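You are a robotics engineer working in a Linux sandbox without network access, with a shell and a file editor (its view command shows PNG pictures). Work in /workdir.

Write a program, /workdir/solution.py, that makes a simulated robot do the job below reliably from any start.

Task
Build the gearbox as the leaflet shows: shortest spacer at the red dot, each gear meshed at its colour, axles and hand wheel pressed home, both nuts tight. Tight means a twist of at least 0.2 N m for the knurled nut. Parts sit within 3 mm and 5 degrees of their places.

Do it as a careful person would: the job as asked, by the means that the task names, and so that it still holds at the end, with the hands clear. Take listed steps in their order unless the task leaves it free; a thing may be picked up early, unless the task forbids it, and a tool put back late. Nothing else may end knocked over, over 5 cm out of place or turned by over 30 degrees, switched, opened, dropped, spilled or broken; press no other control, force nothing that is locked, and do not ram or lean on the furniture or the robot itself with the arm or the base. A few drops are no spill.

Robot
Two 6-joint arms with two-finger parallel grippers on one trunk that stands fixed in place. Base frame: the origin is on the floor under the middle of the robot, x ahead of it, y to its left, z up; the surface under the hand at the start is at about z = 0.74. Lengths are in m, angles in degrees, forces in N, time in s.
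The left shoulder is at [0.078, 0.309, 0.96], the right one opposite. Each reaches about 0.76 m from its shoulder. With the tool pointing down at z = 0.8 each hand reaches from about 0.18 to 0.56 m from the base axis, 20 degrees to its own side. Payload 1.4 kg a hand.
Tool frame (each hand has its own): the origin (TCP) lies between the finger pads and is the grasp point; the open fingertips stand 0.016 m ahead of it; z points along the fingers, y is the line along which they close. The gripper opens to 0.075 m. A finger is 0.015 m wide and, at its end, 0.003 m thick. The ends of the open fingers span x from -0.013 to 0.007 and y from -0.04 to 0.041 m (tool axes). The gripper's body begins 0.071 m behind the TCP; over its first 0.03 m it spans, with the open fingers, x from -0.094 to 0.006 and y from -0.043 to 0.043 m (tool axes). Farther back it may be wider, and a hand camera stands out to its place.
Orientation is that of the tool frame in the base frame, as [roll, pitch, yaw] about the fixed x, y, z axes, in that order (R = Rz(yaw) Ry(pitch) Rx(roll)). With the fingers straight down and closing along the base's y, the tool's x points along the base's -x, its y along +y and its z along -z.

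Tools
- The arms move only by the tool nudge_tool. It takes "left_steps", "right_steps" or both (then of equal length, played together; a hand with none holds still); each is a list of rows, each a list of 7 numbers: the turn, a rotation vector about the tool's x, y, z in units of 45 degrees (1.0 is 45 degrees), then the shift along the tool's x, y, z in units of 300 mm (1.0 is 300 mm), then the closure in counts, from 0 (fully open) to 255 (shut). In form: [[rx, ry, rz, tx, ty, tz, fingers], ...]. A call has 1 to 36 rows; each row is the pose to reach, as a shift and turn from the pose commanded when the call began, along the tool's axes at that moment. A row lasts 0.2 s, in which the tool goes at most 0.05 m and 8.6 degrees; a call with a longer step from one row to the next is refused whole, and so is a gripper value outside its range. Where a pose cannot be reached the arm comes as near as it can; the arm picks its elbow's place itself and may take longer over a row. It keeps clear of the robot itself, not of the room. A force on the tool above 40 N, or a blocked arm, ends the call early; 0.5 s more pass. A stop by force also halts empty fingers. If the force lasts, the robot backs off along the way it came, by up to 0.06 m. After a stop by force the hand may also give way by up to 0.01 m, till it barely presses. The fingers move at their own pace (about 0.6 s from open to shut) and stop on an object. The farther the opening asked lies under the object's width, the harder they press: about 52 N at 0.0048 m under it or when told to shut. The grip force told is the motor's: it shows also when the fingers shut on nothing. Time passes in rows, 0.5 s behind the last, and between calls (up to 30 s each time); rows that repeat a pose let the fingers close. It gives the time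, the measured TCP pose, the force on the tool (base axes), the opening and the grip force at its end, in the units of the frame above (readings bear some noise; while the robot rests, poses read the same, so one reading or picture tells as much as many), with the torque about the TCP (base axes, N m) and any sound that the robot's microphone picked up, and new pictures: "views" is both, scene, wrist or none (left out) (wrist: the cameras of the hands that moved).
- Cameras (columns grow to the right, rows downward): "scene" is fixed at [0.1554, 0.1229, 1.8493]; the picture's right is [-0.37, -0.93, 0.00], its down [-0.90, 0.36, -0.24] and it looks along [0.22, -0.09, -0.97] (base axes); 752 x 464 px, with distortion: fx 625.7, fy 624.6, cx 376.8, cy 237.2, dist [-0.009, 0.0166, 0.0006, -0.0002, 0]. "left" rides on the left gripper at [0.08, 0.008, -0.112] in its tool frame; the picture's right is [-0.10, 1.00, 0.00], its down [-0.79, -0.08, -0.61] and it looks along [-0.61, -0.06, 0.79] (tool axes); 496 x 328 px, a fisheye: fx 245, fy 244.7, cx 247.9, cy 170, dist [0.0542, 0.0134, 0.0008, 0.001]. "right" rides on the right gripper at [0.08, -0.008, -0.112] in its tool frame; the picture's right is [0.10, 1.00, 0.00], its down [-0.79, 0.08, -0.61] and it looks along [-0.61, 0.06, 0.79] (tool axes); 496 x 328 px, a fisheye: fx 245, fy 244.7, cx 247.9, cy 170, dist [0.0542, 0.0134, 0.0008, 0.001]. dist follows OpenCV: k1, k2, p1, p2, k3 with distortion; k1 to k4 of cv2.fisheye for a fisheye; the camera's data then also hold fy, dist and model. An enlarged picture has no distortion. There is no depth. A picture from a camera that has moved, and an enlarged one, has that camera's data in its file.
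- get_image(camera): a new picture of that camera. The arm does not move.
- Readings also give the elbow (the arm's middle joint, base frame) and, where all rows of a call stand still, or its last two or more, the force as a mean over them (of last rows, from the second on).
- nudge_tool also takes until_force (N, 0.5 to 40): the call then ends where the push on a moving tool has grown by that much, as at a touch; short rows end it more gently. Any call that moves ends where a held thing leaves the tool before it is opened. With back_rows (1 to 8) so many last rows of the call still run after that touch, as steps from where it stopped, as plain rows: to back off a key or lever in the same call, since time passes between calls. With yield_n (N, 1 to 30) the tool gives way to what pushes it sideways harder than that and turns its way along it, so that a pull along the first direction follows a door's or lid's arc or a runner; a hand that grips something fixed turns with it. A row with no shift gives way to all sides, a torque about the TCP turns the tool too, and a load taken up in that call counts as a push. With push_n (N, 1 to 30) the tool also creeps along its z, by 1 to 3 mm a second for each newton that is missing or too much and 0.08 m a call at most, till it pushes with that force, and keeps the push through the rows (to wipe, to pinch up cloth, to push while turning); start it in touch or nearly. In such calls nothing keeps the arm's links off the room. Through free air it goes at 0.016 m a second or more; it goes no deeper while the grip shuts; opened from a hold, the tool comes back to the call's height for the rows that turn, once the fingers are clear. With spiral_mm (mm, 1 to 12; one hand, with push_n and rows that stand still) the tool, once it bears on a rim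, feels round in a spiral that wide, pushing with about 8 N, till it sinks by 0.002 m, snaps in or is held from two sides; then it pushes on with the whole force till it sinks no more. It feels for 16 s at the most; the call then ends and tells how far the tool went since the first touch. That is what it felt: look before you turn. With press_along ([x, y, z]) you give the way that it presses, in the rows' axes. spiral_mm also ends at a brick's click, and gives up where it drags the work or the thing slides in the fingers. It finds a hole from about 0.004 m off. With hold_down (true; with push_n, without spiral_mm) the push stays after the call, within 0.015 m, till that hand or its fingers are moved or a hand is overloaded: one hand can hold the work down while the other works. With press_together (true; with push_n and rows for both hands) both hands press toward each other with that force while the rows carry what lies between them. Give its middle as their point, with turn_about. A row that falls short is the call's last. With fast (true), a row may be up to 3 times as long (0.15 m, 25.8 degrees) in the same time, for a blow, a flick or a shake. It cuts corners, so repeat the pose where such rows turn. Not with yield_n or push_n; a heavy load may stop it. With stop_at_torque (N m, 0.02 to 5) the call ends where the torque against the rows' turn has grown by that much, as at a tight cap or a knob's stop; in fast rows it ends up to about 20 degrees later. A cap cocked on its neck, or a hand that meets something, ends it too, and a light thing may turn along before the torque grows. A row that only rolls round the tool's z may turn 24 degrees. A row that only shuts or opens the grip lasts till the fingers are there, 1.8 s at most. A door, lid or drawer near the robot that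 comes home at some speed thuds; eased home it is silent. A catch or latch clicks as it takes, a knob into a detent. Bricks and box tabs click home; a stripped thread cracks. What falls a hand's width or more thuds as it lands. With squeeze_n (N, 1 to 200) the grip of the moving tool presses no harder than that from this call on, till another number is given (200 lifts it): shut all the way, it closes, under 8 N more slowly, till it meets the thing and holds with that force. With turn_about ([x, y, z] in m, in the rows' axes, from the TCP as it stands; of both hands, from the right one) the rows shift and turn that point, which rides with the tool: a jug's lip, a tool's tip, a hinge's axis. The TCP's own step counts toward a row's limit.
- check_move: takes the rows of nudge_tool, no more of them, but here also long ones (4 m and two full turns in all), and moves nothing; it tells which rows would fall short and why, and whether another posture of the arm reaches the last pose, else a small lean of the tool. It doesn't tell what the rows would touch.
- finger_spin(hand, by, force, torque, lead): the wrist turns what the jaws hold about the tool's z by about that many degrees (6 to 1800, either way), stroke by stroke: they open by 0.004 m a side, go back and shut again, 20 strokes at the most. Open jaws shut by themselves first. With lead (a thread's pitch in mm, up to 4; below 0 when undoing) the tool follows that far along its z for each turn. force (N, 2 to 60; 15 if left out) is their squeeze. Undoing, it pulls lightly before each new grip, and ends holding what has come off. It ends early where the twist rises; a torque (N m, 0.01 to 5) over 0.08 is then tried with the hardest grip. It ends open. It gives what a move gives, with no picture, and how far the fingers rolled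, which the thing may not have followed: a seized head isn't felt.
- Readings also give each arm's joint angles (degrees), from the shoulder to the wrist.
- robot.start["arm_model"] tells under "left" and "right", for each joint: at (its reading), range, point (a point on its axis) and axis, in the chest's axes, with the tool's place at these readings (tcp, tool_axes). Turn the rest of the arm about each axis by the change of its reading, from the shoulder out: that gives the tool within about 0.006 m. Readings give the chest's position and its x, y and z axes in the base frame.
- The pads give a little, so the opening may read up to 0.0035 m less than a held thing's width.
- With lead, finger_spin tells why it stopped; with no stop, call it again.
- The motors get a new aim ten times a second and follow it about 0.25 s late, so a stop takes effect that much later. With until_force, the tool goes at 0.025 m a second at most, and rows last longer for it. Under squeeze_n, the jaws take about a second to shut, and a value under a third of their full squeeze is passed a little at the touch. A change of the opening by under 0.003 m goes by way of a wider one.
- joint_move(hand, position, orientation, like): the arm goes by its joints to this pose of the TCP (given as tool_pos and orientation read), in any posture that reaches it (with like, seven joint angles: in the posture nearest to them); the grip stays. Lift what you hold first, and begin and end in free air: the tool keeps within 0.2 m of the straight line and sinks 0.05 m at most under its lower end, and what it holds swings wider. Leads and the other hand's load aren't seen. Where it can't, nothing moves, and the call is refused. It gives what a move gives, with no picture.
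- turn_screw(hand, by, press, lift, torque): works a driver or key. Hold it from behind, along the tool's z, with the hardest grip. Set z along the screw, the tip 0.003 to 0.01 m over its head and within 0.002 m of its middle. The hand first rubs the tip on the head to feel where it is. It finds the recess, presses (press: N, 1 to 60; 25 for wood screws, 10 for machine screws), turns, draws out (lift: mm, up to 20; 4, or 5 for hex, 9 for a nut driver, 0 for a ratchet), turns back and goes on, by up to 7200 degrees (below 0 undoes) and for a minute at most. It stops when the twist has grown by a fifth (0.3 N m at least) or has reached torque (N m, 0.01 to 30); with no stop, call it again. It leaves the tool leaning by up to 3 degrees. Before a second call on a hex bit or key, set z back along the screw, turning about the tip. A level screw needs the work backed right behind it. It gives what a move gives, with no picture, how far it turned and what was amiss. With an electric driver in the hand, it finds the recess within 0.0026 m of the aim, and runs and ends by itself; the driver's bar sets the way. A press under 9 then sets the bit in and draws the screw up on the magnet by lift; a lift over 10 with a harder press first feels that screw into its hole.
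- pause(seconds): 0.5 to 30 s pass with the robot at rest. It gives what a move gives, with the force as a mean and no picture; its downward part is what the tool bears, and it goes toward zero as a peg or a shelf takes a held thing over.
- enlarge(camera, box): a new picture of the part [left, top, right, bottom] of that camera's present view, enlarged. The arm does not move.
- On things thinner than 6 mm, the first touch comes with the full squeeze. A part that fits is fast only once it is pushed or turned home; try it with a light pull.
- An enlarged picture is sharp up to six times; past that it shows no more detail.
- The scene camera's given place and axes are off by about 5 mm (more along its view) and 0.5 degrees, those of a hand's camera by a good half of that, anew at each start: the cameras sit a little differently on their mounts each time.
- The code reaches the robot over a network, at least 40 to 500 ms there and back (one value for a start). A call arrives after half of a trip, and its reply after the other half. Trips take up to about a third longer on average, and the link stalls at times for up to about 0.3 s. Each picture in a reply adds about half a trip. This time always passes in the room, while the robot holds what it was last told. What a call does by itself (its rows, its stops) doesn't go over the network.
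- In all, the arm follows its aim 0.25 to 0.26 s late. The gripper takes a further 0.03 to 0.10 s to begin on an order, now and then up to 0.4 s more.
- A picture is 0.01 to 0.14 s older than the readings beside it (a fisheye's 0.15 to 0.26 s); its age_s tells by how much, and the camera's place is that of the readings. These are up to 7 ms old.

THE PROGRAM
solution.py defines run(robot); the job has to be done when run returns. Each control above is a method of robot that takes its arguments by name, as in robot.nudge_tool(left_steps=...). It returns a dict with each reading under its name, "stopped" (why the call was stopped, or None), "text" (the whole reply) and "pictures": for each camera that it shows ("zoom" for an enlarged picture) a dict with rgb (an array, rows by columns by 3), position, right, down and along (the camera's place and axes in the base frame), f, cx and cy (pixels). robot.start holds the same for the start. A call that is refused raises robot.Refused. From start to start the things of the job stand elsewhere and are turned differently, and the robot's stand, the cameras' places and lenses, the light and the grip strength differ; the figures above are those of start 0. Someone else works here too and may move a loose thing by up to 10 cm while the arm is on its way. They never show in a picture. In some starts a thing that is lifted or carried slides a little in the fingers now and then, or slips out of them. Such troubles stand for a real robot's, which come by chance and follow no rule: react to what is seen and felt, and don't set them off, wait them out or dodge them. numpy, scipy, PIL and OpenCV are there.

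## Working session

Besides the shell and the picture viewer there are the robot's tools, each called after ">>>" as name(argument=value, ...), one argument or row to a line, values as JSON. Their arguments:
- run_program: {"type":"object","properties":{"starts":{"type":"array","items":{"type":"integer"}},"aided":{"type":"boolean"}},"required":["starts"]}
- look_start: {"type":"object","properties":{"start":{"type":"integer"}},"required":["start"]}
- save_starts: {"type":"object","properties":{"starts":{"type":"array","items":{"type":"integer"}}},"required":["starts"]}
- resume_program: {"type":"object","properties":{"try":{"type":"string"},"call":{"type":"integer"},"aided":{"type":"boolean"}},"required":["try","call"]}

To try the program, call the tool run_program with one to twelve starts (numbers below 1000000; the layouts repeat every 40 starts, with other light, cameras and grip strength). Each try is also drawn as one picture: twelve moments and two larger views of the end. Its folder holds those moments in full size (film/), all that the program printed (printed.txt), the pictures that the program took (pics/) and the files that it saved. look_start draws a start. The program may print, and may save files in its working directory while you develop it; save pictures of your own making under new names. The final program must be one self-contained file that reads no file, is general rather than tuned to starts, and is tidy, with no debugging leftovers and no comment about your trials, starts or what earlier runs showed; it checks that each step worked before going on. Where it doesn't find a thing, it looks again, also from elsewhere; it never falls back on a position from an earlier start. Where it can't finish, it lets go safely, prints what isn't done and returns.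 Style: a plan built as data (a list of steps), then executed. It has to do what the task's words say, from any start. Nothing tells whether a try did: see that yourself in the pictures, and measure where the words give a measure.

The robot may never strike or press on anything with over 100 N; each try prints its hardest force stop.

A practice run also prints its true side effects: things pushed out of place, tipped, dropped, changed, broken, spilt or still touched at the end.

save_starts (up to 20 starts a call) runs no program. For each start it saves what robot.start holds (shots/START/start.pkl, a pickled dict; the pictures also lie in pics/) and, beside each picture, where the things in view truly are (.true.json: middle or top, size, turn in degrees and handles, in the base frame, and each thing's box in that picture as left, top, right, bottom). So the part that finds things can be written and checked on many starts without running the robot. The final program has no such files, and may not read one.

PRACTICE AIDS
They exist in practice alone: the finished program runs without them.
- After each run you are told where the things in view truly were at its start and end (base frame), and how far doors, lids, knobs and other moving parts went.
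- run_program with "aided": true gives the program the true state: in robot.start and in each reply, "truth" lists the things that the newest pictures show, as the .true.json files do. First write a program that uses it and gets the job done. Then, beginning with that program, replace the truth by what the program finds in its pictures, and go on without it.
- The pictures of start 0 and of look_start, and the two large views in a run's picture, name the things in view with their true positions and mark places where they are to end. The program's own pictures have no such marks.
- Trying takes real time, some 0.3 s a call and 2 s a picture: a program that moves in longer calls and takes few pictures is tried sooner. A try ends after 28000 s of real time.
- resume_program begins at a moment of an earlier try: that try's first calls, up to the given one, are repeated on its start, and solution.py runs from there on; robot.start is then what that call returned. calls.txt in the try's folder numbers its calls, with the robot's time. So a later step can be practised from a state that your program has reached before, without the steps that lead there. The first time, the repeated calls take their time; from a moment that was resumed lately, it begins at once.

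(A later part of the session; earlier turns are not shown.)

```bash
cd /workdir; cat src/30_vision.py src/40_shapes.py src/45_parts.py
```

```text
# ---------------------------------------------------------------- pictures

# Hue, its half width (degrees) and the least saturation of each paint, with white made neutral.
PAINTS = {"red": (0, 11, 0.5), "orange": (21, 10, 0.6), "brass": (40, 11, 0.58),
          "yellow": (50, 10, 0.6), "green": (125, 30, 0.3), "teal": (183, 17, 0.35),
          "blue": (221, 19, 0.4), "purple": (275, 30, 0.3), "wood": (40, 10, 0.2)}


def camera_pose(data):
    axes = np.array([data["right"], data["down"], data["along"]], float).T
    return pose(1000 * np.array(data["position"]), rot(rotvec(axes)))


def lens_pixels(lens, points):
    """Pixels of points given in the camera's frame."""
    if lens.get("model") == "fisheye":
        off = np.hypot(points[..., 0], points[..., 1]) + 1e-9
        angle = np.arctan2(off, points[..., 2])
        scale = angle * np.polyval(np.r_[lens["dist"][::-1], 1], angle ** 2) / off
    else:
        scale = 1 / np.maximum(points[..., 2], 1e-3)
    return points[..., :2] * scale[..., None] * (lens["f"], lens.get("fy", lens["f"])) \
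        + (lens["cx"], lens["cy"])


def sample(image, pixels):
    """Values of an image at an (n, m, 2) array of pixels."""
    pixels = np.clip(pixels, -9, 9999).astype(np.float32)
    return np.concatenate([cv2.remap(image, pixels[i:i + 30000], None, cv2.INTER_LINEAR,
                                     borderMode=cv2.BORDER_REPLICATE)
                           for i in range(0, len(pixels), 30000)])


def ramp(values, low, high):
    return np.clip((values - low) / (high - low), 0, 1)


def paint_key(rgb, paint):
    """An image that is about one higher on things of this paint than beside them."""
    rgb = rgb.astype(np.float32)
    if paint == "white":
        return 3 * np.log(rgb.min(2) + 10)
    if paint == "black":
        return -1.1 * np.log(rgb.max(2) + 8)
    hue, saturation, value = cv2.split(cv2.cvtColor(rgb, cv2.COLOR_RGB2HSV))
    if paint == "grey":
        return ramp(saturation, 0.3, 0.2)
    middle, half, least = PAINTS[paint]
    return ramp(np.abs(wrap(hue - middle, 360)), half + 2, half - 2) \
        * ramp(saturation, least - 0.06, least + 0.06) * ramp(value, 12, 24)


def hidden(eye, points, solids, beyond=-0.8):
    """Which points lie behind any of these (pose, solid) pairs."""
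    result = np.zeros(len(points), bool)
    for at, solid in solids:
        back = inv(at)
        result |= solid.blocks(carry(back, eye), carry(back, points), beyond)
    return result


class Picture:
    """A hand camera's picture, with the pose from which it was taken."""

    def __init__(self, data, hand):
        self.lens, self.hand, self.read, self.width = data, hand, hand.read, hand.width
        self.rgb = cv2.GaussianBlur(data["rgb"].astype(np.float32), (0, 0), 0.7)
        self.size = np.array(self.rgb.shape[1::-1])
        self.keys = {}
        self.place()

    def place(self, shift=(0, 0, 0)):
        self.tool = pose(shift) @ true_tool(self.read, self.hand.foot, self.hand.error)
        self.camera = self.tool @ self.hand.mount
        self.eye = self.camera[:3, 3]

    def pixels(self, points):
        return lens_pixels(self.lens, carry(inv(self.camera), points))

    def pixel_size(self, point):
        return norm(point - self.eye) / self.lens["f"]

    def shows(self, points, solids=()):
        pixels = self.pixels(points)
        inside = ((pixels > 2) & (pixels < self.size - 3)).all(-1)
        return inside & ~hidden(self.eye, points, hand_solids(self.tool, self.width) + list(solids))

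    def key(self, paint):
        if paint not in self.keys:
            self.keys[paint] = paint_key(self.rgb / self.hand.white, paint)
        return self.keys[paint]

    def open_view(self):
        """A mask of the pixels that its own hand does not hide."""
        mask = np.ones(self.rgb.shape[:2], np.uint8)
        for at, solid in hand_solids(self.tool, self.width):
            corners = carry(at, solid.corners)
            between = (corners[:, None] + corners).reshape(-1, 3) / 2
            cv2.fillConvexPoly(mask, cv2.convexHull(self.pixels(between).astype(np.int32)), 0)
        return cv2.erode(mask, np.ones((7, 7)), borderValue=0)


# Points of edges, the way each edge runs, the way out of the thing, and whether it is its outline.
Edges = namedtuple("Edges", "points along outward outline")
Fit = namedtuple("Fit", "pose support information")


def joined(pieces):
    return Edges(*(np.concatenate(column) for column in zip(*pieces)))


def chosen(edges, mask):
    return Edges(*(column[mask] for column in edges))


def line_edges(start, end, outward, step=2.0, outline=True):
    start, end = np.asarray(start, float), np.asarray(end, float)
    count = max(1, int(round(norm(end - start) / step)))
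    points = start + (np.arange(count)[:, None] + 0.5) / count * (end - start)
    return Edges(points, np.tile(unit(end - start), (count, 1)),
                 np.tile(unit(np.asarray(outward, float)), (count, 1)), np.full(count, outline))


def ring_edges(middle, radius, hole=False, outline=True, arc=(0, 2 * np.pi)):
    count = max(3, int((14 + 2 * radius) * (arc[1] - arc[0]) / (2 * np.pi)))
    out = radial(arc[0] + (np.arange(count) + 0.5) / count * (arc[1] - arc[0]))
    return Edges(middle + radius * out, np.cross(UP, out), -out if hole else out,
                 np.full(count, outline))


def plate_edges(length, width, corner, height, step=4.0):
    pieces, x, y = [], length / 2, width / 2
    for quarter, (i, j) in enumerate(((1, 1), (-1, 1), (-1, -1), (1, -1))):
        pieces.append(ring_edges((i * (x - corner), j * (y - corner), height), corner,
                                 arc=(quarter * np.pi / 2, (quarter + 1) * np.pi / 2)))
    for s in (-1, 1):
        pieces.append(line_edges((corner - x, s * y, height), (x - corner, s * y, height),
                                 (0, s, 0), step))
        pieces.append(line_edges((s * x, corner - y, height), (s * x, y - corner, height),
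                                 (s, 0, 0), step))
    return joined(pieces)


def edges_in_view(picture, shape, at, solids):
    """The shape's edges that the picture shows, their pixels, and their outward normals there."""
    edges = shape.edges(carry(inv(at), picture.eye))
    edges = chosen(edges, picture.shows(carry(at, edges.points), solids))
    pixels, ahead, outside = (picture.pixels(carry(at, edges.points + 0.05 * way))
                              for way in (0, edges.along, edges.outward))
    normals = unit((ahead - pixels)[:, ::-1] * (1, -1))
    normals *= np.where(((outside - pixels) * normals).sum(1) < 0, -1, 1)[:, None]
    return edges, pixels, normals


def outline_scores(picture, shape, at, shifts, slack, solids=()):
    """How well the outline shows (up to 1) with the shape shifted by each of `shifts`, and how
    many of its points are in view. An edge counts if it lies within `slack` of its place, and
    the ends of a long thing count nearly as much as its sides."""
    edges, _, normals = edges_in_view(picture, shape, at, solids)
    keep = np.flatnonzero(edges.outline)
    if len(keep) < 6:
        return np.zeros(len(shifts)), 0
    some = keep[np.linspace(0, len(keep) - 1, min(len(keep), 90)).astype(int)]
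    pixels = picture.pixels(carry(at, edges.points[some]) + shifts[:, None])
    across = max(1.3, slack / picture.pixel_size(at[:3, 3])) * normals[some]
    if shape.paint == "steel":
        inner, outer = (np.log(sample(picture.rgb, pixels + s * across) + 10) for s in (-1, 1))
        contrast = np.tanh(3 * norm(inner - outer))
    else:
        key = picture.key(shape.paint)
        contrast = np.clip(sample(key, pixels - across) - sample(key, pixels + across), -1, 1)
    alike = np.exp(8 * (normals[some] @ normals[some].T - 1)).sum(1)
    return np.average(contrast, 1, alike ** -0.8), len(keep)


def best_shift(pictures, shape, at, shifts, slack, solids=()):
    """The shifted pose whose outline shows best over all pictures, and its score."""
    total = []
    for cue in shape.cues:
        scores, counts = zip(*(outline_scores(p, cue, at, shifts, slack, solids) for p in pictures))
        if sum(counts):
            total.append(np.average(scores, 0, counts))
    if not total:
        return at, 0.0
    total = np.mean(total, 0)
    return pose(shifts[total.argmax()]) @ at, total.max()


def find_edges(picture, shape, edges, pixels, normals, reach):
    """How far out along its normal each edge is seen (pixels), and whether it is seen at all."""
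    steps = span(reach + 1.5, 0.5)
    places = pixels[:, None] + steps[:, None] * normals[:, None]
    colours = sample(picture.rgb, places)
    change = norm(colours[:, 4:] - colours[:, :-4])
    strength = change / (colours[:, 2:-2].max(2) + 25)
    if shape.paint != "steel":
        key = sample(picture.key(shape.paint), places[:, :-4] - 1.5 * normals[:, None]) \
            - sample(picture.key(shape.paint), places[:, 4:] + 1.5 * normals[:, None])
        strength *= np.where(edges.outline[:, None], ramp(key, 0, 0.3), 1)
    peak = (change[:, 1:-1] >= change[:, :-2]) & (change[:, 1:-1] > change[:, 2:])
    merit = peak * np.tanh(strength[:, 1:-1] / 0.25) * (1 - 0.4 * (steps[3:-3] / reach) ** 2)
    row, best = np.arange(len(pixels)), merit.argmax(1) + 1
    before, here, after = (change[row, best + i] for i in (-1, 0, 1))
    between = np.clip(0.5 * (before - after) / np.minimum(before - 2 * here + after, -1e-6), -1, 1)
    return steps[2:-2][best] + 0.5 * between, peak[row, best - 1] & (strength[row, best] > 0.07)


def fit(pictures, shape, at, spread, reaches, solids=(), play=0.3, trust=1.0):
    """Fits the shape's pose to its edges. `spread` says how far it may shift along and turn about
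    its own axes, `reaches` how far edges are sought in each round, and `play` by how much the
    pictures may disagree. The support is the share of the edges in view that were found."""
    size = 6 + 2 * len(pictures)
    weak = np.r_[spread, [play if len(pictures) > 1 else 1e-4] * (size - 6)]
    prior = np.diag(1 / np.maximum(weak, 1e-6) ** 2)
    state = np.zeros(size)
    for reach in reaches:
        now, rows, misses, grains, total = at @ twist(state[:6]), [], [], [], 0
        for i, picture in enumerate(pictures):
            edges, pixels, normals = edges_in_view(picture, shape, now, solids)
            if len(pixels) < 4:
                continue
            grain, own = picture.pixel_size(now[:3, 3]), slice(6 + 2 * i, 8 + 2 * i)
            width = max(2.0, reach / grain)
            miss, seen = find_edges(picture, shape, edges, pixels + state[own] / grain, normals, width)
            row = np.zeros((len(pixels), size))
            row[:, own] = normals / grain
            for j, nudge in enumerate(1e-4 * np.eye(6)):
                moved = picture.pixels(carry(at @ twist(state[:6] + nudge), edges.points))
                row[:, j] = ((moved - pixels) * normals).sum(1) / 1e-4
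            rows.append(row[seen])
            misses.append(miss[seen])
            grains.append(np.full(seen.sum(), width / 4))
            total += len(pixels)
        if total < 10:
            return Fit(at, 0.0, np.zeros((6, 6)))
        rows, misses, grains = (np.concatenate(v) for v in (rows, misses, grains))
        change = np.zeros(size)
        for soft in (4, 2, 1.5, 1, 1, 1):
            weights = trust / ((soft * grains) ** 2 + (misses - rows @ change) ** 2)
            information = rows.T @ (weights[:, None] * rows)
            change = np.linalg.solve(information + prior, rows.T @ (weights * misses) - prior @ state)
        state += change
    support = (np.abs(misses - rows @ change) < 2 * grains).sum() / total
    return Fit(at @ twist(state[:6]), support, information[:6, :6])


# ---------------------------------------------------------------- shapes

class Shape:
    """A rigid thing: its paint, its convex pieces, and the edges that it shows to an eye."""

    def __init__(self, paint, solids, edges=None):
        self.paint, self.solids, self.fixed_edges = paint, solids, edges
        self.corners = np.vstack([solid.corners for solid in solids])
        self.height = self.corners[:, 2].max()
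        self.cues = [self]              # the outlines by which it is sought

    def all_edges(self, eye):
        return self.fixed_edges

    def edges(self, eye):
        edges = self.all_edges(eye)
        own = [(np.eye(4), solid) for solid in self.solids]
        return chosen(edges, ~hidden(eye, edges.points + 0.1 * edges.outward, own))


class Round(Shape):
    """A stack of drums (radius, foot, top) on one axis, with a bore from the top."""

    def __init__(self, paint, drums, bore=0.0):
        super().__init__(paint, [drum(*d) for d in drums])
        self.drums, self.bore = drums, bore
        self.radius = max(d[0] for d in drums)

    def all_edges(self, eye):
        pieces, facing = [], np.arctan2(eye[1], eye[0])
        for radius, foot, top in self.drums:
            half = np.arccos(min(1.0, radius / np.hypot(eye[0], eye[1])))
            near, far = (facing - half, facing + half), (facing + half, facing - half + 2 * np.pi)
            for level, open_face in ((top, eye[2] > top), (foot, eye[2] < foot)):
                if open_face:
                    pieces.append(ring_edges(level * UP, radius, arc=far))
                if half > 0:
                    pieces.append(ring_edges(level * UP, radius, outline=not open_face, arc=near))
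            for out in radial(near) if half > 0 else ():
                pieces.append(line_edges(radius * out + foot * UP, radius * out + top * UP, out))
        if self.bore:
            face = self.height if eye[2] > 0 else 0
            pieces.append(ring_edges(face * UP, self.bore, hole=True, outline=False))
        edges = joined(pieces)
        own = [(np.eye(4), solid) for solid in self.solids]
        backed = hidden(eye, edges.points + 0.6 * edges.outward, own, beyond=200)
        return edges._replace(outline=edges.outline & ~backed)


class Rod(Round):
    """A steel rod with chamfered ends."""

    def __init__(self, radius, length, chamfer=1.5):
        super().__init__("steel", [(radius, chamfer, length - chamfer)])
        self.solids = [Solid(np.vstack([self.corners, drum(radius - chamfer, 0, length).corners]))]
        self.corners, self.height = self.solids[0].corners, length
        self.cap = ring_edges(length * UP, radius - chamfer, outline=False)
        self.cues = [self, Shape("steel", self.solids, joined(
            [ring_edges(length * UP, radius - chamfer), ring_edges((length - chamfer) * UP, radius)]))]

    def all_edges(self, eye):
        return joined([super().all_edges(eye), self.cap])


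Teeth = namedtuple("Teeth", "count root top")
WHEEL_TEETH = Teeth(28, 25.4, 8.0)
PINION_TEETH = Teeth(12, 9.4, 22.0)
TOOTH = 4.2                     # a tooth's length


def tooth_edges(teeth):
    """The rim of a toothed wheel's upper face; one tooth points along x."""
    pieces, pitch, half = [], 2 * np.pi / teeth.count, 1.3 / teeth.root
    for angle in pitch * np.arange(teeth.count):
        pieces.append(ring_edges(teeth.top * UP, teeth.root, outline=False,
                                 arc=(angle + half, angle + pitch - half)))
    return joined(pieces)


class Gear(Shape):
    """A toothed wheel that carries a pinion or a plain hub."""

    def __init__(self, paint, hub=None):
        self.teeth = [WHEEL_TEETH] if hub else [WHEEL_TEETH, PINION_TEETH]
        self.hub = Round(paint, [hub], 4.9) if hub else None
        rims = [tooth_edges(teeth) for teeth in self.teeth]
        if not hub:
            rims.append(ring_edges(PINION_TEETH.top * UP, 4.3, hole=True, outline=False))

        def drums(tooth):
            return [(WHEEL_TEETH.root + tooth, 0, WHEEL_TEETH.top),
                    hub or (PINION_TEETH.root + tooth, WHEEL_TEETH.top, PINION_TEETH.top)]
        super().__init__(paint, [drum(*d) for d in drums(TOOTH)], joined(rims))
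        self.cues = [Round(paint, drums(0.7 * TOOTH))]
        self.radius = WHEEL_TEETH.root + TOOTH

    def all_edges(self, eye):
        if not self.hub:
            return self.fixed_edges
        edges = joined([self.fixed_edges, self.hub.all_edges(eye)])
        return edges._replace(outline=edges.outline & False)

    def phased(self, picture, at, solids=()):
        """The pose turned about its axis so that the teeth lie as the picture shows them."""
        turns, colours = np.arange(0, 90, 0.25) * DEG, np.log(picture.rgb + 10)
        merit = np.zeros(len(turns))
        solids = list(solids) + [(at, solid) for solid in self.solids]
        angles = np.arange(0, 360, 1.0) * DEG
        for teeth in self.teeth:
            face, ring = (carry(at, (teeth.root + out) * radial(angles) + (teeth.top + 0.05) * UP)
                          for out in (-1.5, 1.6))
            seen = picture.shows(ring, solids) & picture.shows(face, solids)
            if seen.sum() < 40:
                continue
            face, ring = sample(colours, picture.pixels(np.array([face[seen], ring[seen]])))
            flat = np.exp(-norm(face - ring) / 0.25)
            wave = ((flat - flat.mean()) * np.exp(1j * teeth.count * angles[seen])).mean()
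            merit += (wave * np.exp(-1j * teeth.count * turns)).real
        return at @ upright(0, 0, 0, wrap(turns[merit.argmax()], np.pi / 2))


def finger_edges(width):
    pieces = []
    for side in (-1, 1):
        def at(x, thick, z):
            return x, side * (width / 2 + thick), z
        pieces += [line_edges(at(5.7, 3.0, 12), at(5.7, 7.9, -14.5), (0, side, 0)),
                   line_edges(at(5.7, 7.9, -14.5), at(5.7, 18.7, -40), (0, side, 0)),
                   line_edges(at(-6.9, 0, 12), at(-19.4, 0, -1.5), (0, -side, 0)),
                   line_edges(at(-19.4, 0.05, -1.5), at(-47.4, 2.05, -32), (0, -side, 0)),
                   line_edges(at(5.7, 0.4, 13.7), at(5.7, 2.2, 13.7), UP, 0.4)]
    return joined(pieces)


BASE = Shape("white", [block((-123, 123), (-38, 38), (-PLATE, -0.1))]
             + [drum(3, 0, STUD_TOP, x) for x in STUD_X],
             joined([plate_edges(250, 80, 12.3, 0)]
                    + [ring_edges((x, -31, 0), 5.95, hole=True) for x in AXLE_X]
                    + [ring_edges((x, 0, 0), 4.0, hole=True) for x in AXLE_X]))
BASE_RIM = Shape("white", BASE.solids[:1], plate_edges(250, 80, 12.3, 0))
AXLE = Rod(4, 88)
PILLAR = Round("yellow", [(10, 0, 62)], 3.5)
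NUT = Round("brass", [(12.4, 0, 10)], 3.8)
HAND_WHEEL = Round("purple", [(21.6, 0, 16)])
BRIDGE = Shape("teal", [block((-117, 117), (-16.8, 16.8), (0, 5.9))],
               joined([plate_edges(236, 34, 5, 6)]
                      + [ring_edges((x, 0, 6), radius, hole=True, outline=False) for x, radius
                         in zip(STUD_X + AXLE_X, (3.8, 3.8, 4.8, 4.8, 4.8, 10))]))
SOCKETS = grid((81,), (-87.5, -32.5, 22.5, 77.5), (TRAY - TABLE,))
TRAY_RIM = Shape("grey", [block((-125, 125), (-125, 125), (0, TRAY - TABLE))]
                 + [block(*sides[::order], (0, 9)) for order in (-1, 1) for sides in
                    (((-125, -120), (-125, 125)), ((120, 125), (-125, 125)))],
                 plate_edges(250, 250, 10, 6, 8))
AXLE_RACK = [block((x - 7, x + 7), (y - 7, y + 7), (0, 26)) for x, y, _ in SOCKETS] \
    + [block((6, 12), (y - 3, y + 3), (0, 12)) for _, y, _ in SOCKETS] \
    + [block(xs, (y - 5, y + 5), (0, top)) for y in (-35, 25)
       for xs, top in (((-97, -51), 15.5), ((-97, -92), 21), ((-56, -51), 21))]
GEAR_RACK = [block((82, 88), (y - 3, y + 3), (0, 18)) for y in (-85, -20)]
LEAFLET = Shape("grey", [block((0.4 * z, 180), (-212, 212), (0, z + 20)) for z in range(0, 280, 20)],
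                joined([line_edges((0, -210, 2), (0, 210, 2), (-1, 0, 0), 8)]
                       + [line_edges((0, y, 2), (40, y, 102), (0, y, 0), 5) for y in (-212, 212)]))


# ---------------------------------------------------------------- the parts and the plan

# A kind of part: how many there are, its width in the fingers, and how far above its foot the
# fingertips end when they hold it.
Kind = namedtuple("Kind", "shape count width tips")
KINDS = {
    "axle": Kind(AXLE, 4, 8, 60),
    "12 mm spacer": Kind(Round("black", [(7, 0, 12)], 4.9), 1, 14, 3),
    "24 mm spacer": Kind(Round("black", [(7, 0, 24)], 4.9), 1, 14, 11),
    "36 mm spacer": Kind(Round("black", [(7, 0, 36)], 4.9), 1, 14, 20),
    "48 mm spacer": Kind(Round("black", [(7, 0, 48)], 4.9), 1, 14, 30),
    "red gear": Kind(Gear("red"), 1, 26.3, 10),
    "blue gear": Kind(Gear("blue"), 1, 26.3, 10),
    "green gear": Kind(Gear("green"), 1, 26.3, 10),
    "orange gear": Kind(Gear("orange", hub=(9, 8, 34)), 1, 18, 16),
    "pillar": Kind(PILLAR, 2, 20, 38),
    "bridge": Kind(BRIDGE, 1, 34, -3),
    "nut": Kind(NUT, 2, 24, 2.5),
    "hand wheel": Kind(HAND_WHEEL, 1, 43, 3),
}


class Part:
    def __init__(self, name, at):
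        self.name, self.kind, self.shape = name, KINDS[name], KINDS[name].shape
        self.pose = at                  # where it was last seen
        self.seat = None                # once it is mounted, its pose on the base plate


# A step: the part, its place along the plate, the heights of its foot over the plate where it
# first meets what it goes onto and where it ends, and how it is brought home.
Step = namedtuple("Step", "part x entry level action")
PLAN = [Step("axle", x, 0, AXLE_TOP - AXLE.height, "press") for x in AXLE_X] + [
    Step("12 mm spacer", AXLE_X[0], AXLE_TOP, 0, "slide"),
    Step("24 mm spacer", AXLE_X[1], AXLE_TOP, 0, "slide"),
    Step("36 mm spacer", AXLE_X[2], AXLE_TOP, 0, "slide"),
    Step("48 mm spacer", AXLE_X[3], AXLE_TOP, 0, "slide"),
    Step("red gear", AXLE_X[0], AXLE_TOP, 12, "slide"),
    Step("blue gear", AXLE_X[1], AXLE_TOP, 24, "mesh"),
    Step("green gear", AXLE_X[2], AXLE_TOP, 36, "mesh"),
    Step("orange gear", AXLE_X[3], AXLE_TOP, 48, "mesh"),
    Step("pillar", STUD_X[0], STUD_TOP, 0, "slide"),
    Step("pillar", STUD_X[1], STUD_TOP, 0, "slide"),
    Step("bridge", 0, STUD_TOP, 62, "slide"),
    Step("nut", STUD_X[0], STUD_TOP, 68, "screw"),
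    Step("nut", STUD_X[1], STUD_TOP, 68, "screw"),
    Step("hand wheel", AXLE_X[3], HUB_TOP, 70, "press"),
]
```

```bash
cd /workdir; cat src/50_calib.py src/60_bench.py src/65_search.py
```

```text
# ---------------------------------------------------------------- calibration

class Calibration:
    """What is known of both arms' errors and of the base plate's place (x, y, yaw)."""

    def __init__(self, hands):
        self.hands, size = hands, len(ERROR_MEAN)
        self.slots = {hand: np.arange(i * size, (i + 1) * size) for i, hand in enumerate(hands)}
        self.mean = np.r_[ERROR_MEAN, ERROR_MEAN, 0, 0, 0]
        self.covariance = np.diag(np.r_[ERROR_SPREAD, ERROR_SPREAD, 1e3, 1e3, 10] ** 2)
        self.state = self.mean.copy()
        self.pending = []

    @staticmethod
    def base_pose(state):
        return upright(state[-3], state[-2], TABLE + PLATE, state[-1])

    @property
    def base(self):
        return self.base_pose(self.state)

    def base_may_have_moved(self, by, to=None):
        self.settle()
        self.covariance[-3:, -3:] += np.diag([by, by, by / 100]) ** 2
        if to is not None:
            self.state[-3:] = self.mean[-3:] = to[0, 3], to[1, 3], yaw_of(to)

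    def saw_base(self, picture, found):
        hand, seen = picture.hand, inv(picture.camera) @ found.pose
        lever = np.eye(6)
        lever[:3, 3:] = np.cross(np.eye(3), carry(inv(found.pose), picture.tool[:3, 3] + 100 * UP))
        play = lever @ np.diag([0.2] * 3 + [0.06 * DEG] * 3) ** 2 @ lever.T
        noise = 2 * np.linalg.inv(found.information + 1e-6 * np.eye(6)) + play
        scale = np.linalg.inv(np.linalg.cholesky(noise))

        def miss(state):
            error = state[self.slots[hand]]
            camera = true_tool(read, hand.foot, error) @ hand.read_mount @ twist(error[MOUNT_ERROR])
            return scale @ untwist(inv(self.base_pose(state)) @ camera @ seen)
        read = picture.read
        self.add(hand, miss)

    def saw_fingers(self, picture, found):
        hand, seen = picture.hand, inv(picture.camera) @ found.pose
        noise = 4 * np.linalg.inv(found.information + 1e-6 * np.eye(6)) \
            + np.diag([0.15, 0.05, 0.2] + [0.2 * DEG] * 3) ** 2
        scale = np.linalg.inv(np.linalg.cholesky(noise))
        self.add(hand, lambda state: scale @ untwist(
            hand.read_mount @ twist(state[self.slots[hand]][MOUNT_ERROR]) @ seen))

    def add(self, hand, miss):
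        """Takes one more measurement in; those since the last `settle` are weighed afresh."""
        self.pending.append((np.r_[self.slots[hand], len(self.state) + np.arange(-3, 0)], miss))
        prior = np.linalg.inv(self.covariance)
        for _ in range(2):
            information, pull = prior.copy(), prior @ (self.mean - self.state)
            for slots, measured in self.pending:
                now = measured(self.state)
                rows = np.array([measured(self.state + nudge) - now
                                 for nudge in 1e-6 * np.eye(len(self.state))[slots]]) / 1e-6
                information[np.ix_(slots, slots)] += rows @ rows.T
                pull[slots] -= rows @ now
            self.state = self.state + np.linalg.solve(information, pull)
        self.information = information
        for each, slots in self.slots.items():
            each.error = self.state[slots]

    def settle(self):
        if self.pending:
            self.mean, self.covariance = self.state.copy(), np.linalg.inv(self.information)
            self.pending = []


# ---------------------------------------------------------------- getting to know the bench

BASE_CORNERS = grid((-128, 128), (-43, 43), (0,))


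def swing(hand, tool, **options):
    """Goes to a pose with all joints turning evenly."""
    return hand.move(*joint_path(hand, hand.tool, tool), step=40, **options)


def joint_path(hand, start, end):
    first, last = (inverse(hand.reading_for(tool), hand.foot) for tool in (start, end))
    count = 1 + int(max(np.abs(last - first).max() / (5 * DEG), norm(end[:3, 3] - start[:3, 3]) / 25))
    return [true_tool(forward(first + (last - first) * (i + 1) / count, hand.foot), hand.foot,
                      hand.error) for i in range(count)]


def post(hand, bearing, out, height, yaw=0.0, lean=0.0):
    """A pose told from the arm's foot, with angles in degrees, counted toward its own side."""
    bearing, yaw = hand.side * bearing * DEG, hand.side * yaw * DEG
    place = np.r_[(hand.foot + out * radial(bearing))[:2], height]
    return pose(place, tool_turn(bearing + yaw, lean * DEG))


def home(hand):
    return post(hand, 35, 230, 990, -35)


def base_candidates(picture, near, reach, yaws, heights=(0,)):
    """Poses of the base plate whose outline shows best, the best first."""
    found, shifts = [], grid(span(reach, 8), span(reach, 8), heights)
    for yaw in yaws:
        found.append(best_shift([picture], BASE_RIM, upright(*near, TABLE + PLATE, yaw), shifts, 7))
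    return [at for at, _ in sorted(found, key=lambda f: -f[1])[:4]]


def dot_contrast(picture, base):
    key = picture.key("white")
    plain, dotted = (sample(key, picture.pixels(carry(base, grid(AXLE_X, (y,), (0,))))[None])
                     for y in (31, -31))
    return np.median(plain - dotted)


def fit_base(picture, base, loose, solids=()):
    """Fits the plate in all six ways; it is expected within `loose` mm."""
    reaches = [r for r in (9, 9, 6, 4, 2.5) if r <= loose] + [1.5, 0.8, 0.5]
    return fit([picture], BASE, base, [2 * loose] * 3 + [loose * DEG] * 3, reaches, solids)


def search_base(picture, near, reach):
    best = None
    for guess in base_candidates(picture, near, reach, np.arange(0, 180, 4) * DEG, (-25, 0, 25)):
        for flip in (0, np.pi):
            found = fit_base(picture, guess @ upright(0, 0, 0, flip), 10)
            if found.support > 0.55 and dot_contrast(picture, found.pose) > 0.7 \
                    and (best is None or found.support > best.support):
                best = found
    return best


def first_sight(hand, calibration):
    """Finds the base plate while the arm's errors are still unknown."""
    for bearing, out, yaw, lean in ((-35, 270, 0, 18), (-45, 300, -10, 25), (-25, 330, -20, 15),
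                                    (-50, 280, 15, 10)):
        swing(hand, post(hand, bearing, out, 1030, yaw, lean), opening=FULL_OPEN)
        found = search_base(hand.look(), (450, 50), 240)
        if found is None:
            continue
        picture = hand.look(carry(found.pose, BASE_CORNERS))
        found = fit_base(picture, found.pose, 6)
        if found.support > 0.6:
            white = sample(picture.rgb, picture.pixels(
                carry(found.pose, grid(span(90, 10), (-15, 15, 25), (0,))))[None])[0]
            hand.white = np.median(white / white.mean(1, keepdims=True), 0)
            if not calibration.state[-3:].any():
                calibration.base_may_have_moved(0, found.pose)
            calibration.saw_base(picture, found)
            return
    raise Trouble("the base plate is not to be seen")


def calibration_poses(hand, base, count):
    """Poses that show the base plate, as unlike in their joint angles as may be."""
    random, tools, angles = np.random.default_rng(0), [], []
    corners = carry(base, BASE_CORNERS)
    for _ in range(4000):
        x, y, z, yaw, lean, roll = random.uniform((-200, -60, 905, -105, -12, -14),
                                                  (20, 260, 980, 105, 35, 14))
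        place = np.array([base[0, 3] + x, base[1, 3] + hand.side * y, z])
        tool = pose(place, tool_turn(hand.bearing(place) + yaw * DEG, lean * DEG)
                    @ rot((roll * DEG, 0, 0)))
        pixels = lens_pixels(hand.lens, carry(inv(tool @ hand.mount), corners))
        in_view = (pixels > (30, 15)).all() and (pixels < (465, 190)).all()
        if in_view and place[0] > 260 and hand.room(tool) > 8 * DEG:
            tools.append(tool)
            angles.append(hand.angles_for(tool) * (1.5, 1, 1, 1.5, 2, 0.8))
    gaps, taken = np.full(len(tools), np.inf), [np.argmin(norm(angles - hand.angles_for(hand.tool)))]
    while len(taken) < count:
        gaps = np.minimum(gaps, norm(angles - angles[taken[-1]]))
        taken.append(np.argmax(gaps))
    return [tools[i] for i in taken]


def calibrate(hand, calibration):
    """Learns the arm's errors from views of the base plate and of its own fingertips."""
    first_sight(hand, calibration)
    pictures = []
    for number, tool in enumerate(calibration_poses(hand, calibration.base, 9)):
        swing(hand, tool)
        wide, base = hand.look(), calibration.base
        pictures.append(wide)
        guess = base_candidates(wide, base[:2, 3], 40, yaw_of(base) + span(8, 2) * DEG)[0]
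        found = fit_base(wide, guess, 10)
        picture = hand.look(carry(found.pose, BASE_CORNERS))
        found = fit_base(picture, found.pose, 4)
        if found.support > 0.6:
            calibration.saw_base(picture, found)
    return pictures


def measure_fingers(hand, calibration):
    picture = hand.look(carry(hand.tool, grid((0,), (-48, 48), (-40, 20))))
    shape = Shape("black", [block((0, 1), (0, 1), (-201, -200))], finger_edges(picture.width))
    picture.width = 1000
    guess, _ = best_shift([picture], shape, picture.tool, grid(*[span(9, 1.5)] * 3), 1.2)
    found = fit([picture], shape, guess, [3] * 3 + [0.4 * DEG] * 3, (2, 1.2, 0.6, 0.5))
    if found.support > 0.75:
        calibration.saw_fingers(picture, found)
    return found.support > 0.75


SURVEY = ((-30, 230, 0), (-30, 400, 15), (-5, 410, 20), (25, 400, 15), (35, 250, 0), (0, 240, 0),
          (0, 330, 8))


# ---------------------------------------------------------------- finding things

MAP_STEP = 2.5
MAP_X, MAP_Y = np.arange(150, 850, MAP_STEP), np.arange(-650, 720, MAP_STEP)


def bench_map(pictures, height, xs=MAP_X, ys=MAP_Y, count=7):
    """The bench from above: at each place the middle colour of the nearest views."""
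    places = grid(xs, ys, (height,)).reshape(len(xs), len(ys), 3)
    colours, distances = [], []
    for picture in pictures:
        pixels = picture.pixels(places)
        colours.append(sample(picture.rgb, pixels) / picture.hand.white.astype(np.float32))
        distances.append(np.where(sample(picture.open_view(), pixels), norm(places - picture.eye),
                                  np.inf))
    nearest = np.argsort(distances, 0)[:count]
    seen = np.isfinite(np.take_along_axis(np.array(distances), nearest, 0))[..., None]
    colours = np.sort(np.where(seen, np.take_along_axis(np.array(colours), nearest[..., None], 0),
                               255), 0)
    return np.take_along_axis(colours, np.maximum(seen.sum(0) - 1, 0)[None] // 2, 0)[0]


def map_blobs(colours, shape, count):
    """Places of the map that look most like a thing of this shape's paint and size."""
    key = paint_key(colours, shape.paint)
    size = np.ptp(shape.corners[:, 1]) / MAP_STEP
    level = cv2.GaussianBlur(key, (0, 0), size / 4) - cv2.GaussianBlur(key, (0, 0), size)
    peaks = np.argwhere(level == cv2.dilate(level, np.ones((int(size), int(size)))))
    peaks = peaks[np.argsort(-level[tuple(peaks.T)])[:count]]
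    return np.c_[MAP_X[peaks[:, 0]], MAP_Y[peaks[:, 1]]]


def map_match(colours, shape, yaws, count):
    """The poses on the bench at which the shape's outline shows best in the map."""
    key, edges = paint_key(colours, shape.paint), shape.fixed_edges
    edges, scores = chosen(edges, edges.outline & (edges.points[:, 2] < 50)), []
    for yaw in yaws:
        kernel = np.zeros((201, 201), np.float32)
        for side in (-1, 1):
            points = (edges.points + 7 * side * edges.outward) @ rot(yaw * UP).T
            np.add.at(kernel, tuple(np.round(points[:, :2].T / MAP_STEP).astype(int) + 100), -side)
        scores.append(cv2.filter2D(cv2.GaussianBlur(key, (0, 0), 2), -1, kernel) / len(points))
    scores, found = np.array(scores), []
    for _ in range(count):
        turn, i, j = np.unravel_index(scores.argmax(), scores.shape)
        found.append((upright(MAP_X[i], MAP_Y[j], TABLE, yaws[turn]), scores.max()))
        scores[:, max(0, i - 90):i + 90, max(0, j - 90):j + 90] = -1
    return found


def nearest_views(pictures, points, solids=(), count=6):
    showing = [p for p in pictures if p.shows(points, solids).mean() > 0.7]
    return sorted(showing, key=lambda p: norm(p.eye - points.mean(0)))[:count]


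class Bench:
    """Where everything stands."""

    def __init__(self, base):
        self.base = base
        self.trays, self.fixtures, self.parts = [], [], []

    def solids(self, *without):
        solids = self.fixtures + [(self.base, solid) for solid in BASE.solids]
        for part in self.parts:
            if part not in without:
                solids += [(part.pose, solid) for solid in part.shape.solids]
        return solids

    def standing(self, place, yaw=0.0):
        """The pose of a thing that stands at this place, on a tray or on the bench top."""
        on_tray = any(np.abs(carry(inv(tray), (*place[:2], TABLE))).max() < 122 for tray in self.trays)
        return upright(*place[:2], TRAY if on_tray else TABLE, yaw)

    def covered(self, at, *without):
        """Whether another part stands at this place."""
        others = [(part.pose, solid) for part in self.parts if part not in without
                  for solid in part.shape.solids]
        return hidden(at[:3, 3] + 500 * UP, at[None, :3, 3], others)[0]

    def sighting(self, pictures, shape, at, reach):
        """The pose near this one at which the pictures show the shape best, and its score."""
        solids = self.solids()
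        views = nearest_views(pictures, carry(at, shape.corners[::5] * (1, 1, 0) + shape.height * UP),
                              solids)
        if not views:
            return at, 0.0
        at, _ = best_shift(views, shape, at, grid(span(reach, 3), span(reach, 3), (0,)), 3.5, solids)
        return best_shift(views, shape, at, grid(span(3, 1), span(3, 1), (0,)), 2.5, solids)

    def take_stock(self, pictures):
        colours = bench_map(pictures, TRAY + 3)
        self.bare = paint_key(colours, "wood") > 0.5
        self.trays = [fit(sorted(pictures, key=lambda p: norm(p.eye - at[:3, 3]))[:10], TRAY_RIM, at,
                          (9, 9, 0, 0, 0, 0.1), (6, 4, 3)).pose
                      for at, _ in map_match(colours, TRAY_RIM, span(20, 2) * DEG, 2)]
        (leaflet, score), = map_match(colours, LEAFLET, span(30, 2) * DEG, 1)
        self.fixtures = [(leaflet, solid) for solid in LEAFLET.solids]
        self.trays.sort(key=lambda at: -at[1, 3])
        for tray, rack in zip(self.trays, (AXLE_RACK, GEAR_RACK)):
            self.fixtures += [(tray, solid) for solid in TRAY_RIM.solids + rack]
        self.scores = [score]
        for paint in dict.fromkeys(kind.shape.paint for kind in list(KINDS.values())[::-1]):
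            names = [name for name, kind in KINDS.items() if kind.shape.paint == paint
                     for _ in range(kind.count)]
            shape = KINDS[names[0]].shape
            if shape is AXLE:
                guesses = [pose(place) for place in carry(self.trays[0], SOCKETS)]
            elif shape is BRIDGE:
                guesses = [raised(at, 16) for at, _ in map_match(
                    bench_map(pictures, TABLE + 22), shape, span(90, 2) * DEG, 1)]
            else:
                guesses = [self.standing(place) for place in map_blobs(colours, shape, 3 * len(names) + 2)]
            found = [[self.sighting(pictures, KINDS[name].shape, at, 15) for name in dict.fromkeys(names)]
                     * KINDS[names[0]].count for at in guesses]
            distinct, taken = [], []
            for options in sorted(found, key=lambda options: -max(score for _, score in options)):
                at = max(options, key=lambda option: option[1])[0]
                if all(norm(at[:2, 3] - other[:2, 3]) > 13 for other in taken) and not self.covered(at):
                    taken.append(at)
                    distinct.append(options)
            scores = np.array([[score for _, score in options] for options in distinct])
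            for i, j in zip(*linear_sum_assignment(scores, maximize=True)):
                self.parts.append(Part(names[j], distinct[i][j][0]))
                self.scores.append(scores[i, j]); scores[i] = 0
            self.scores.append(-scores.max())
```

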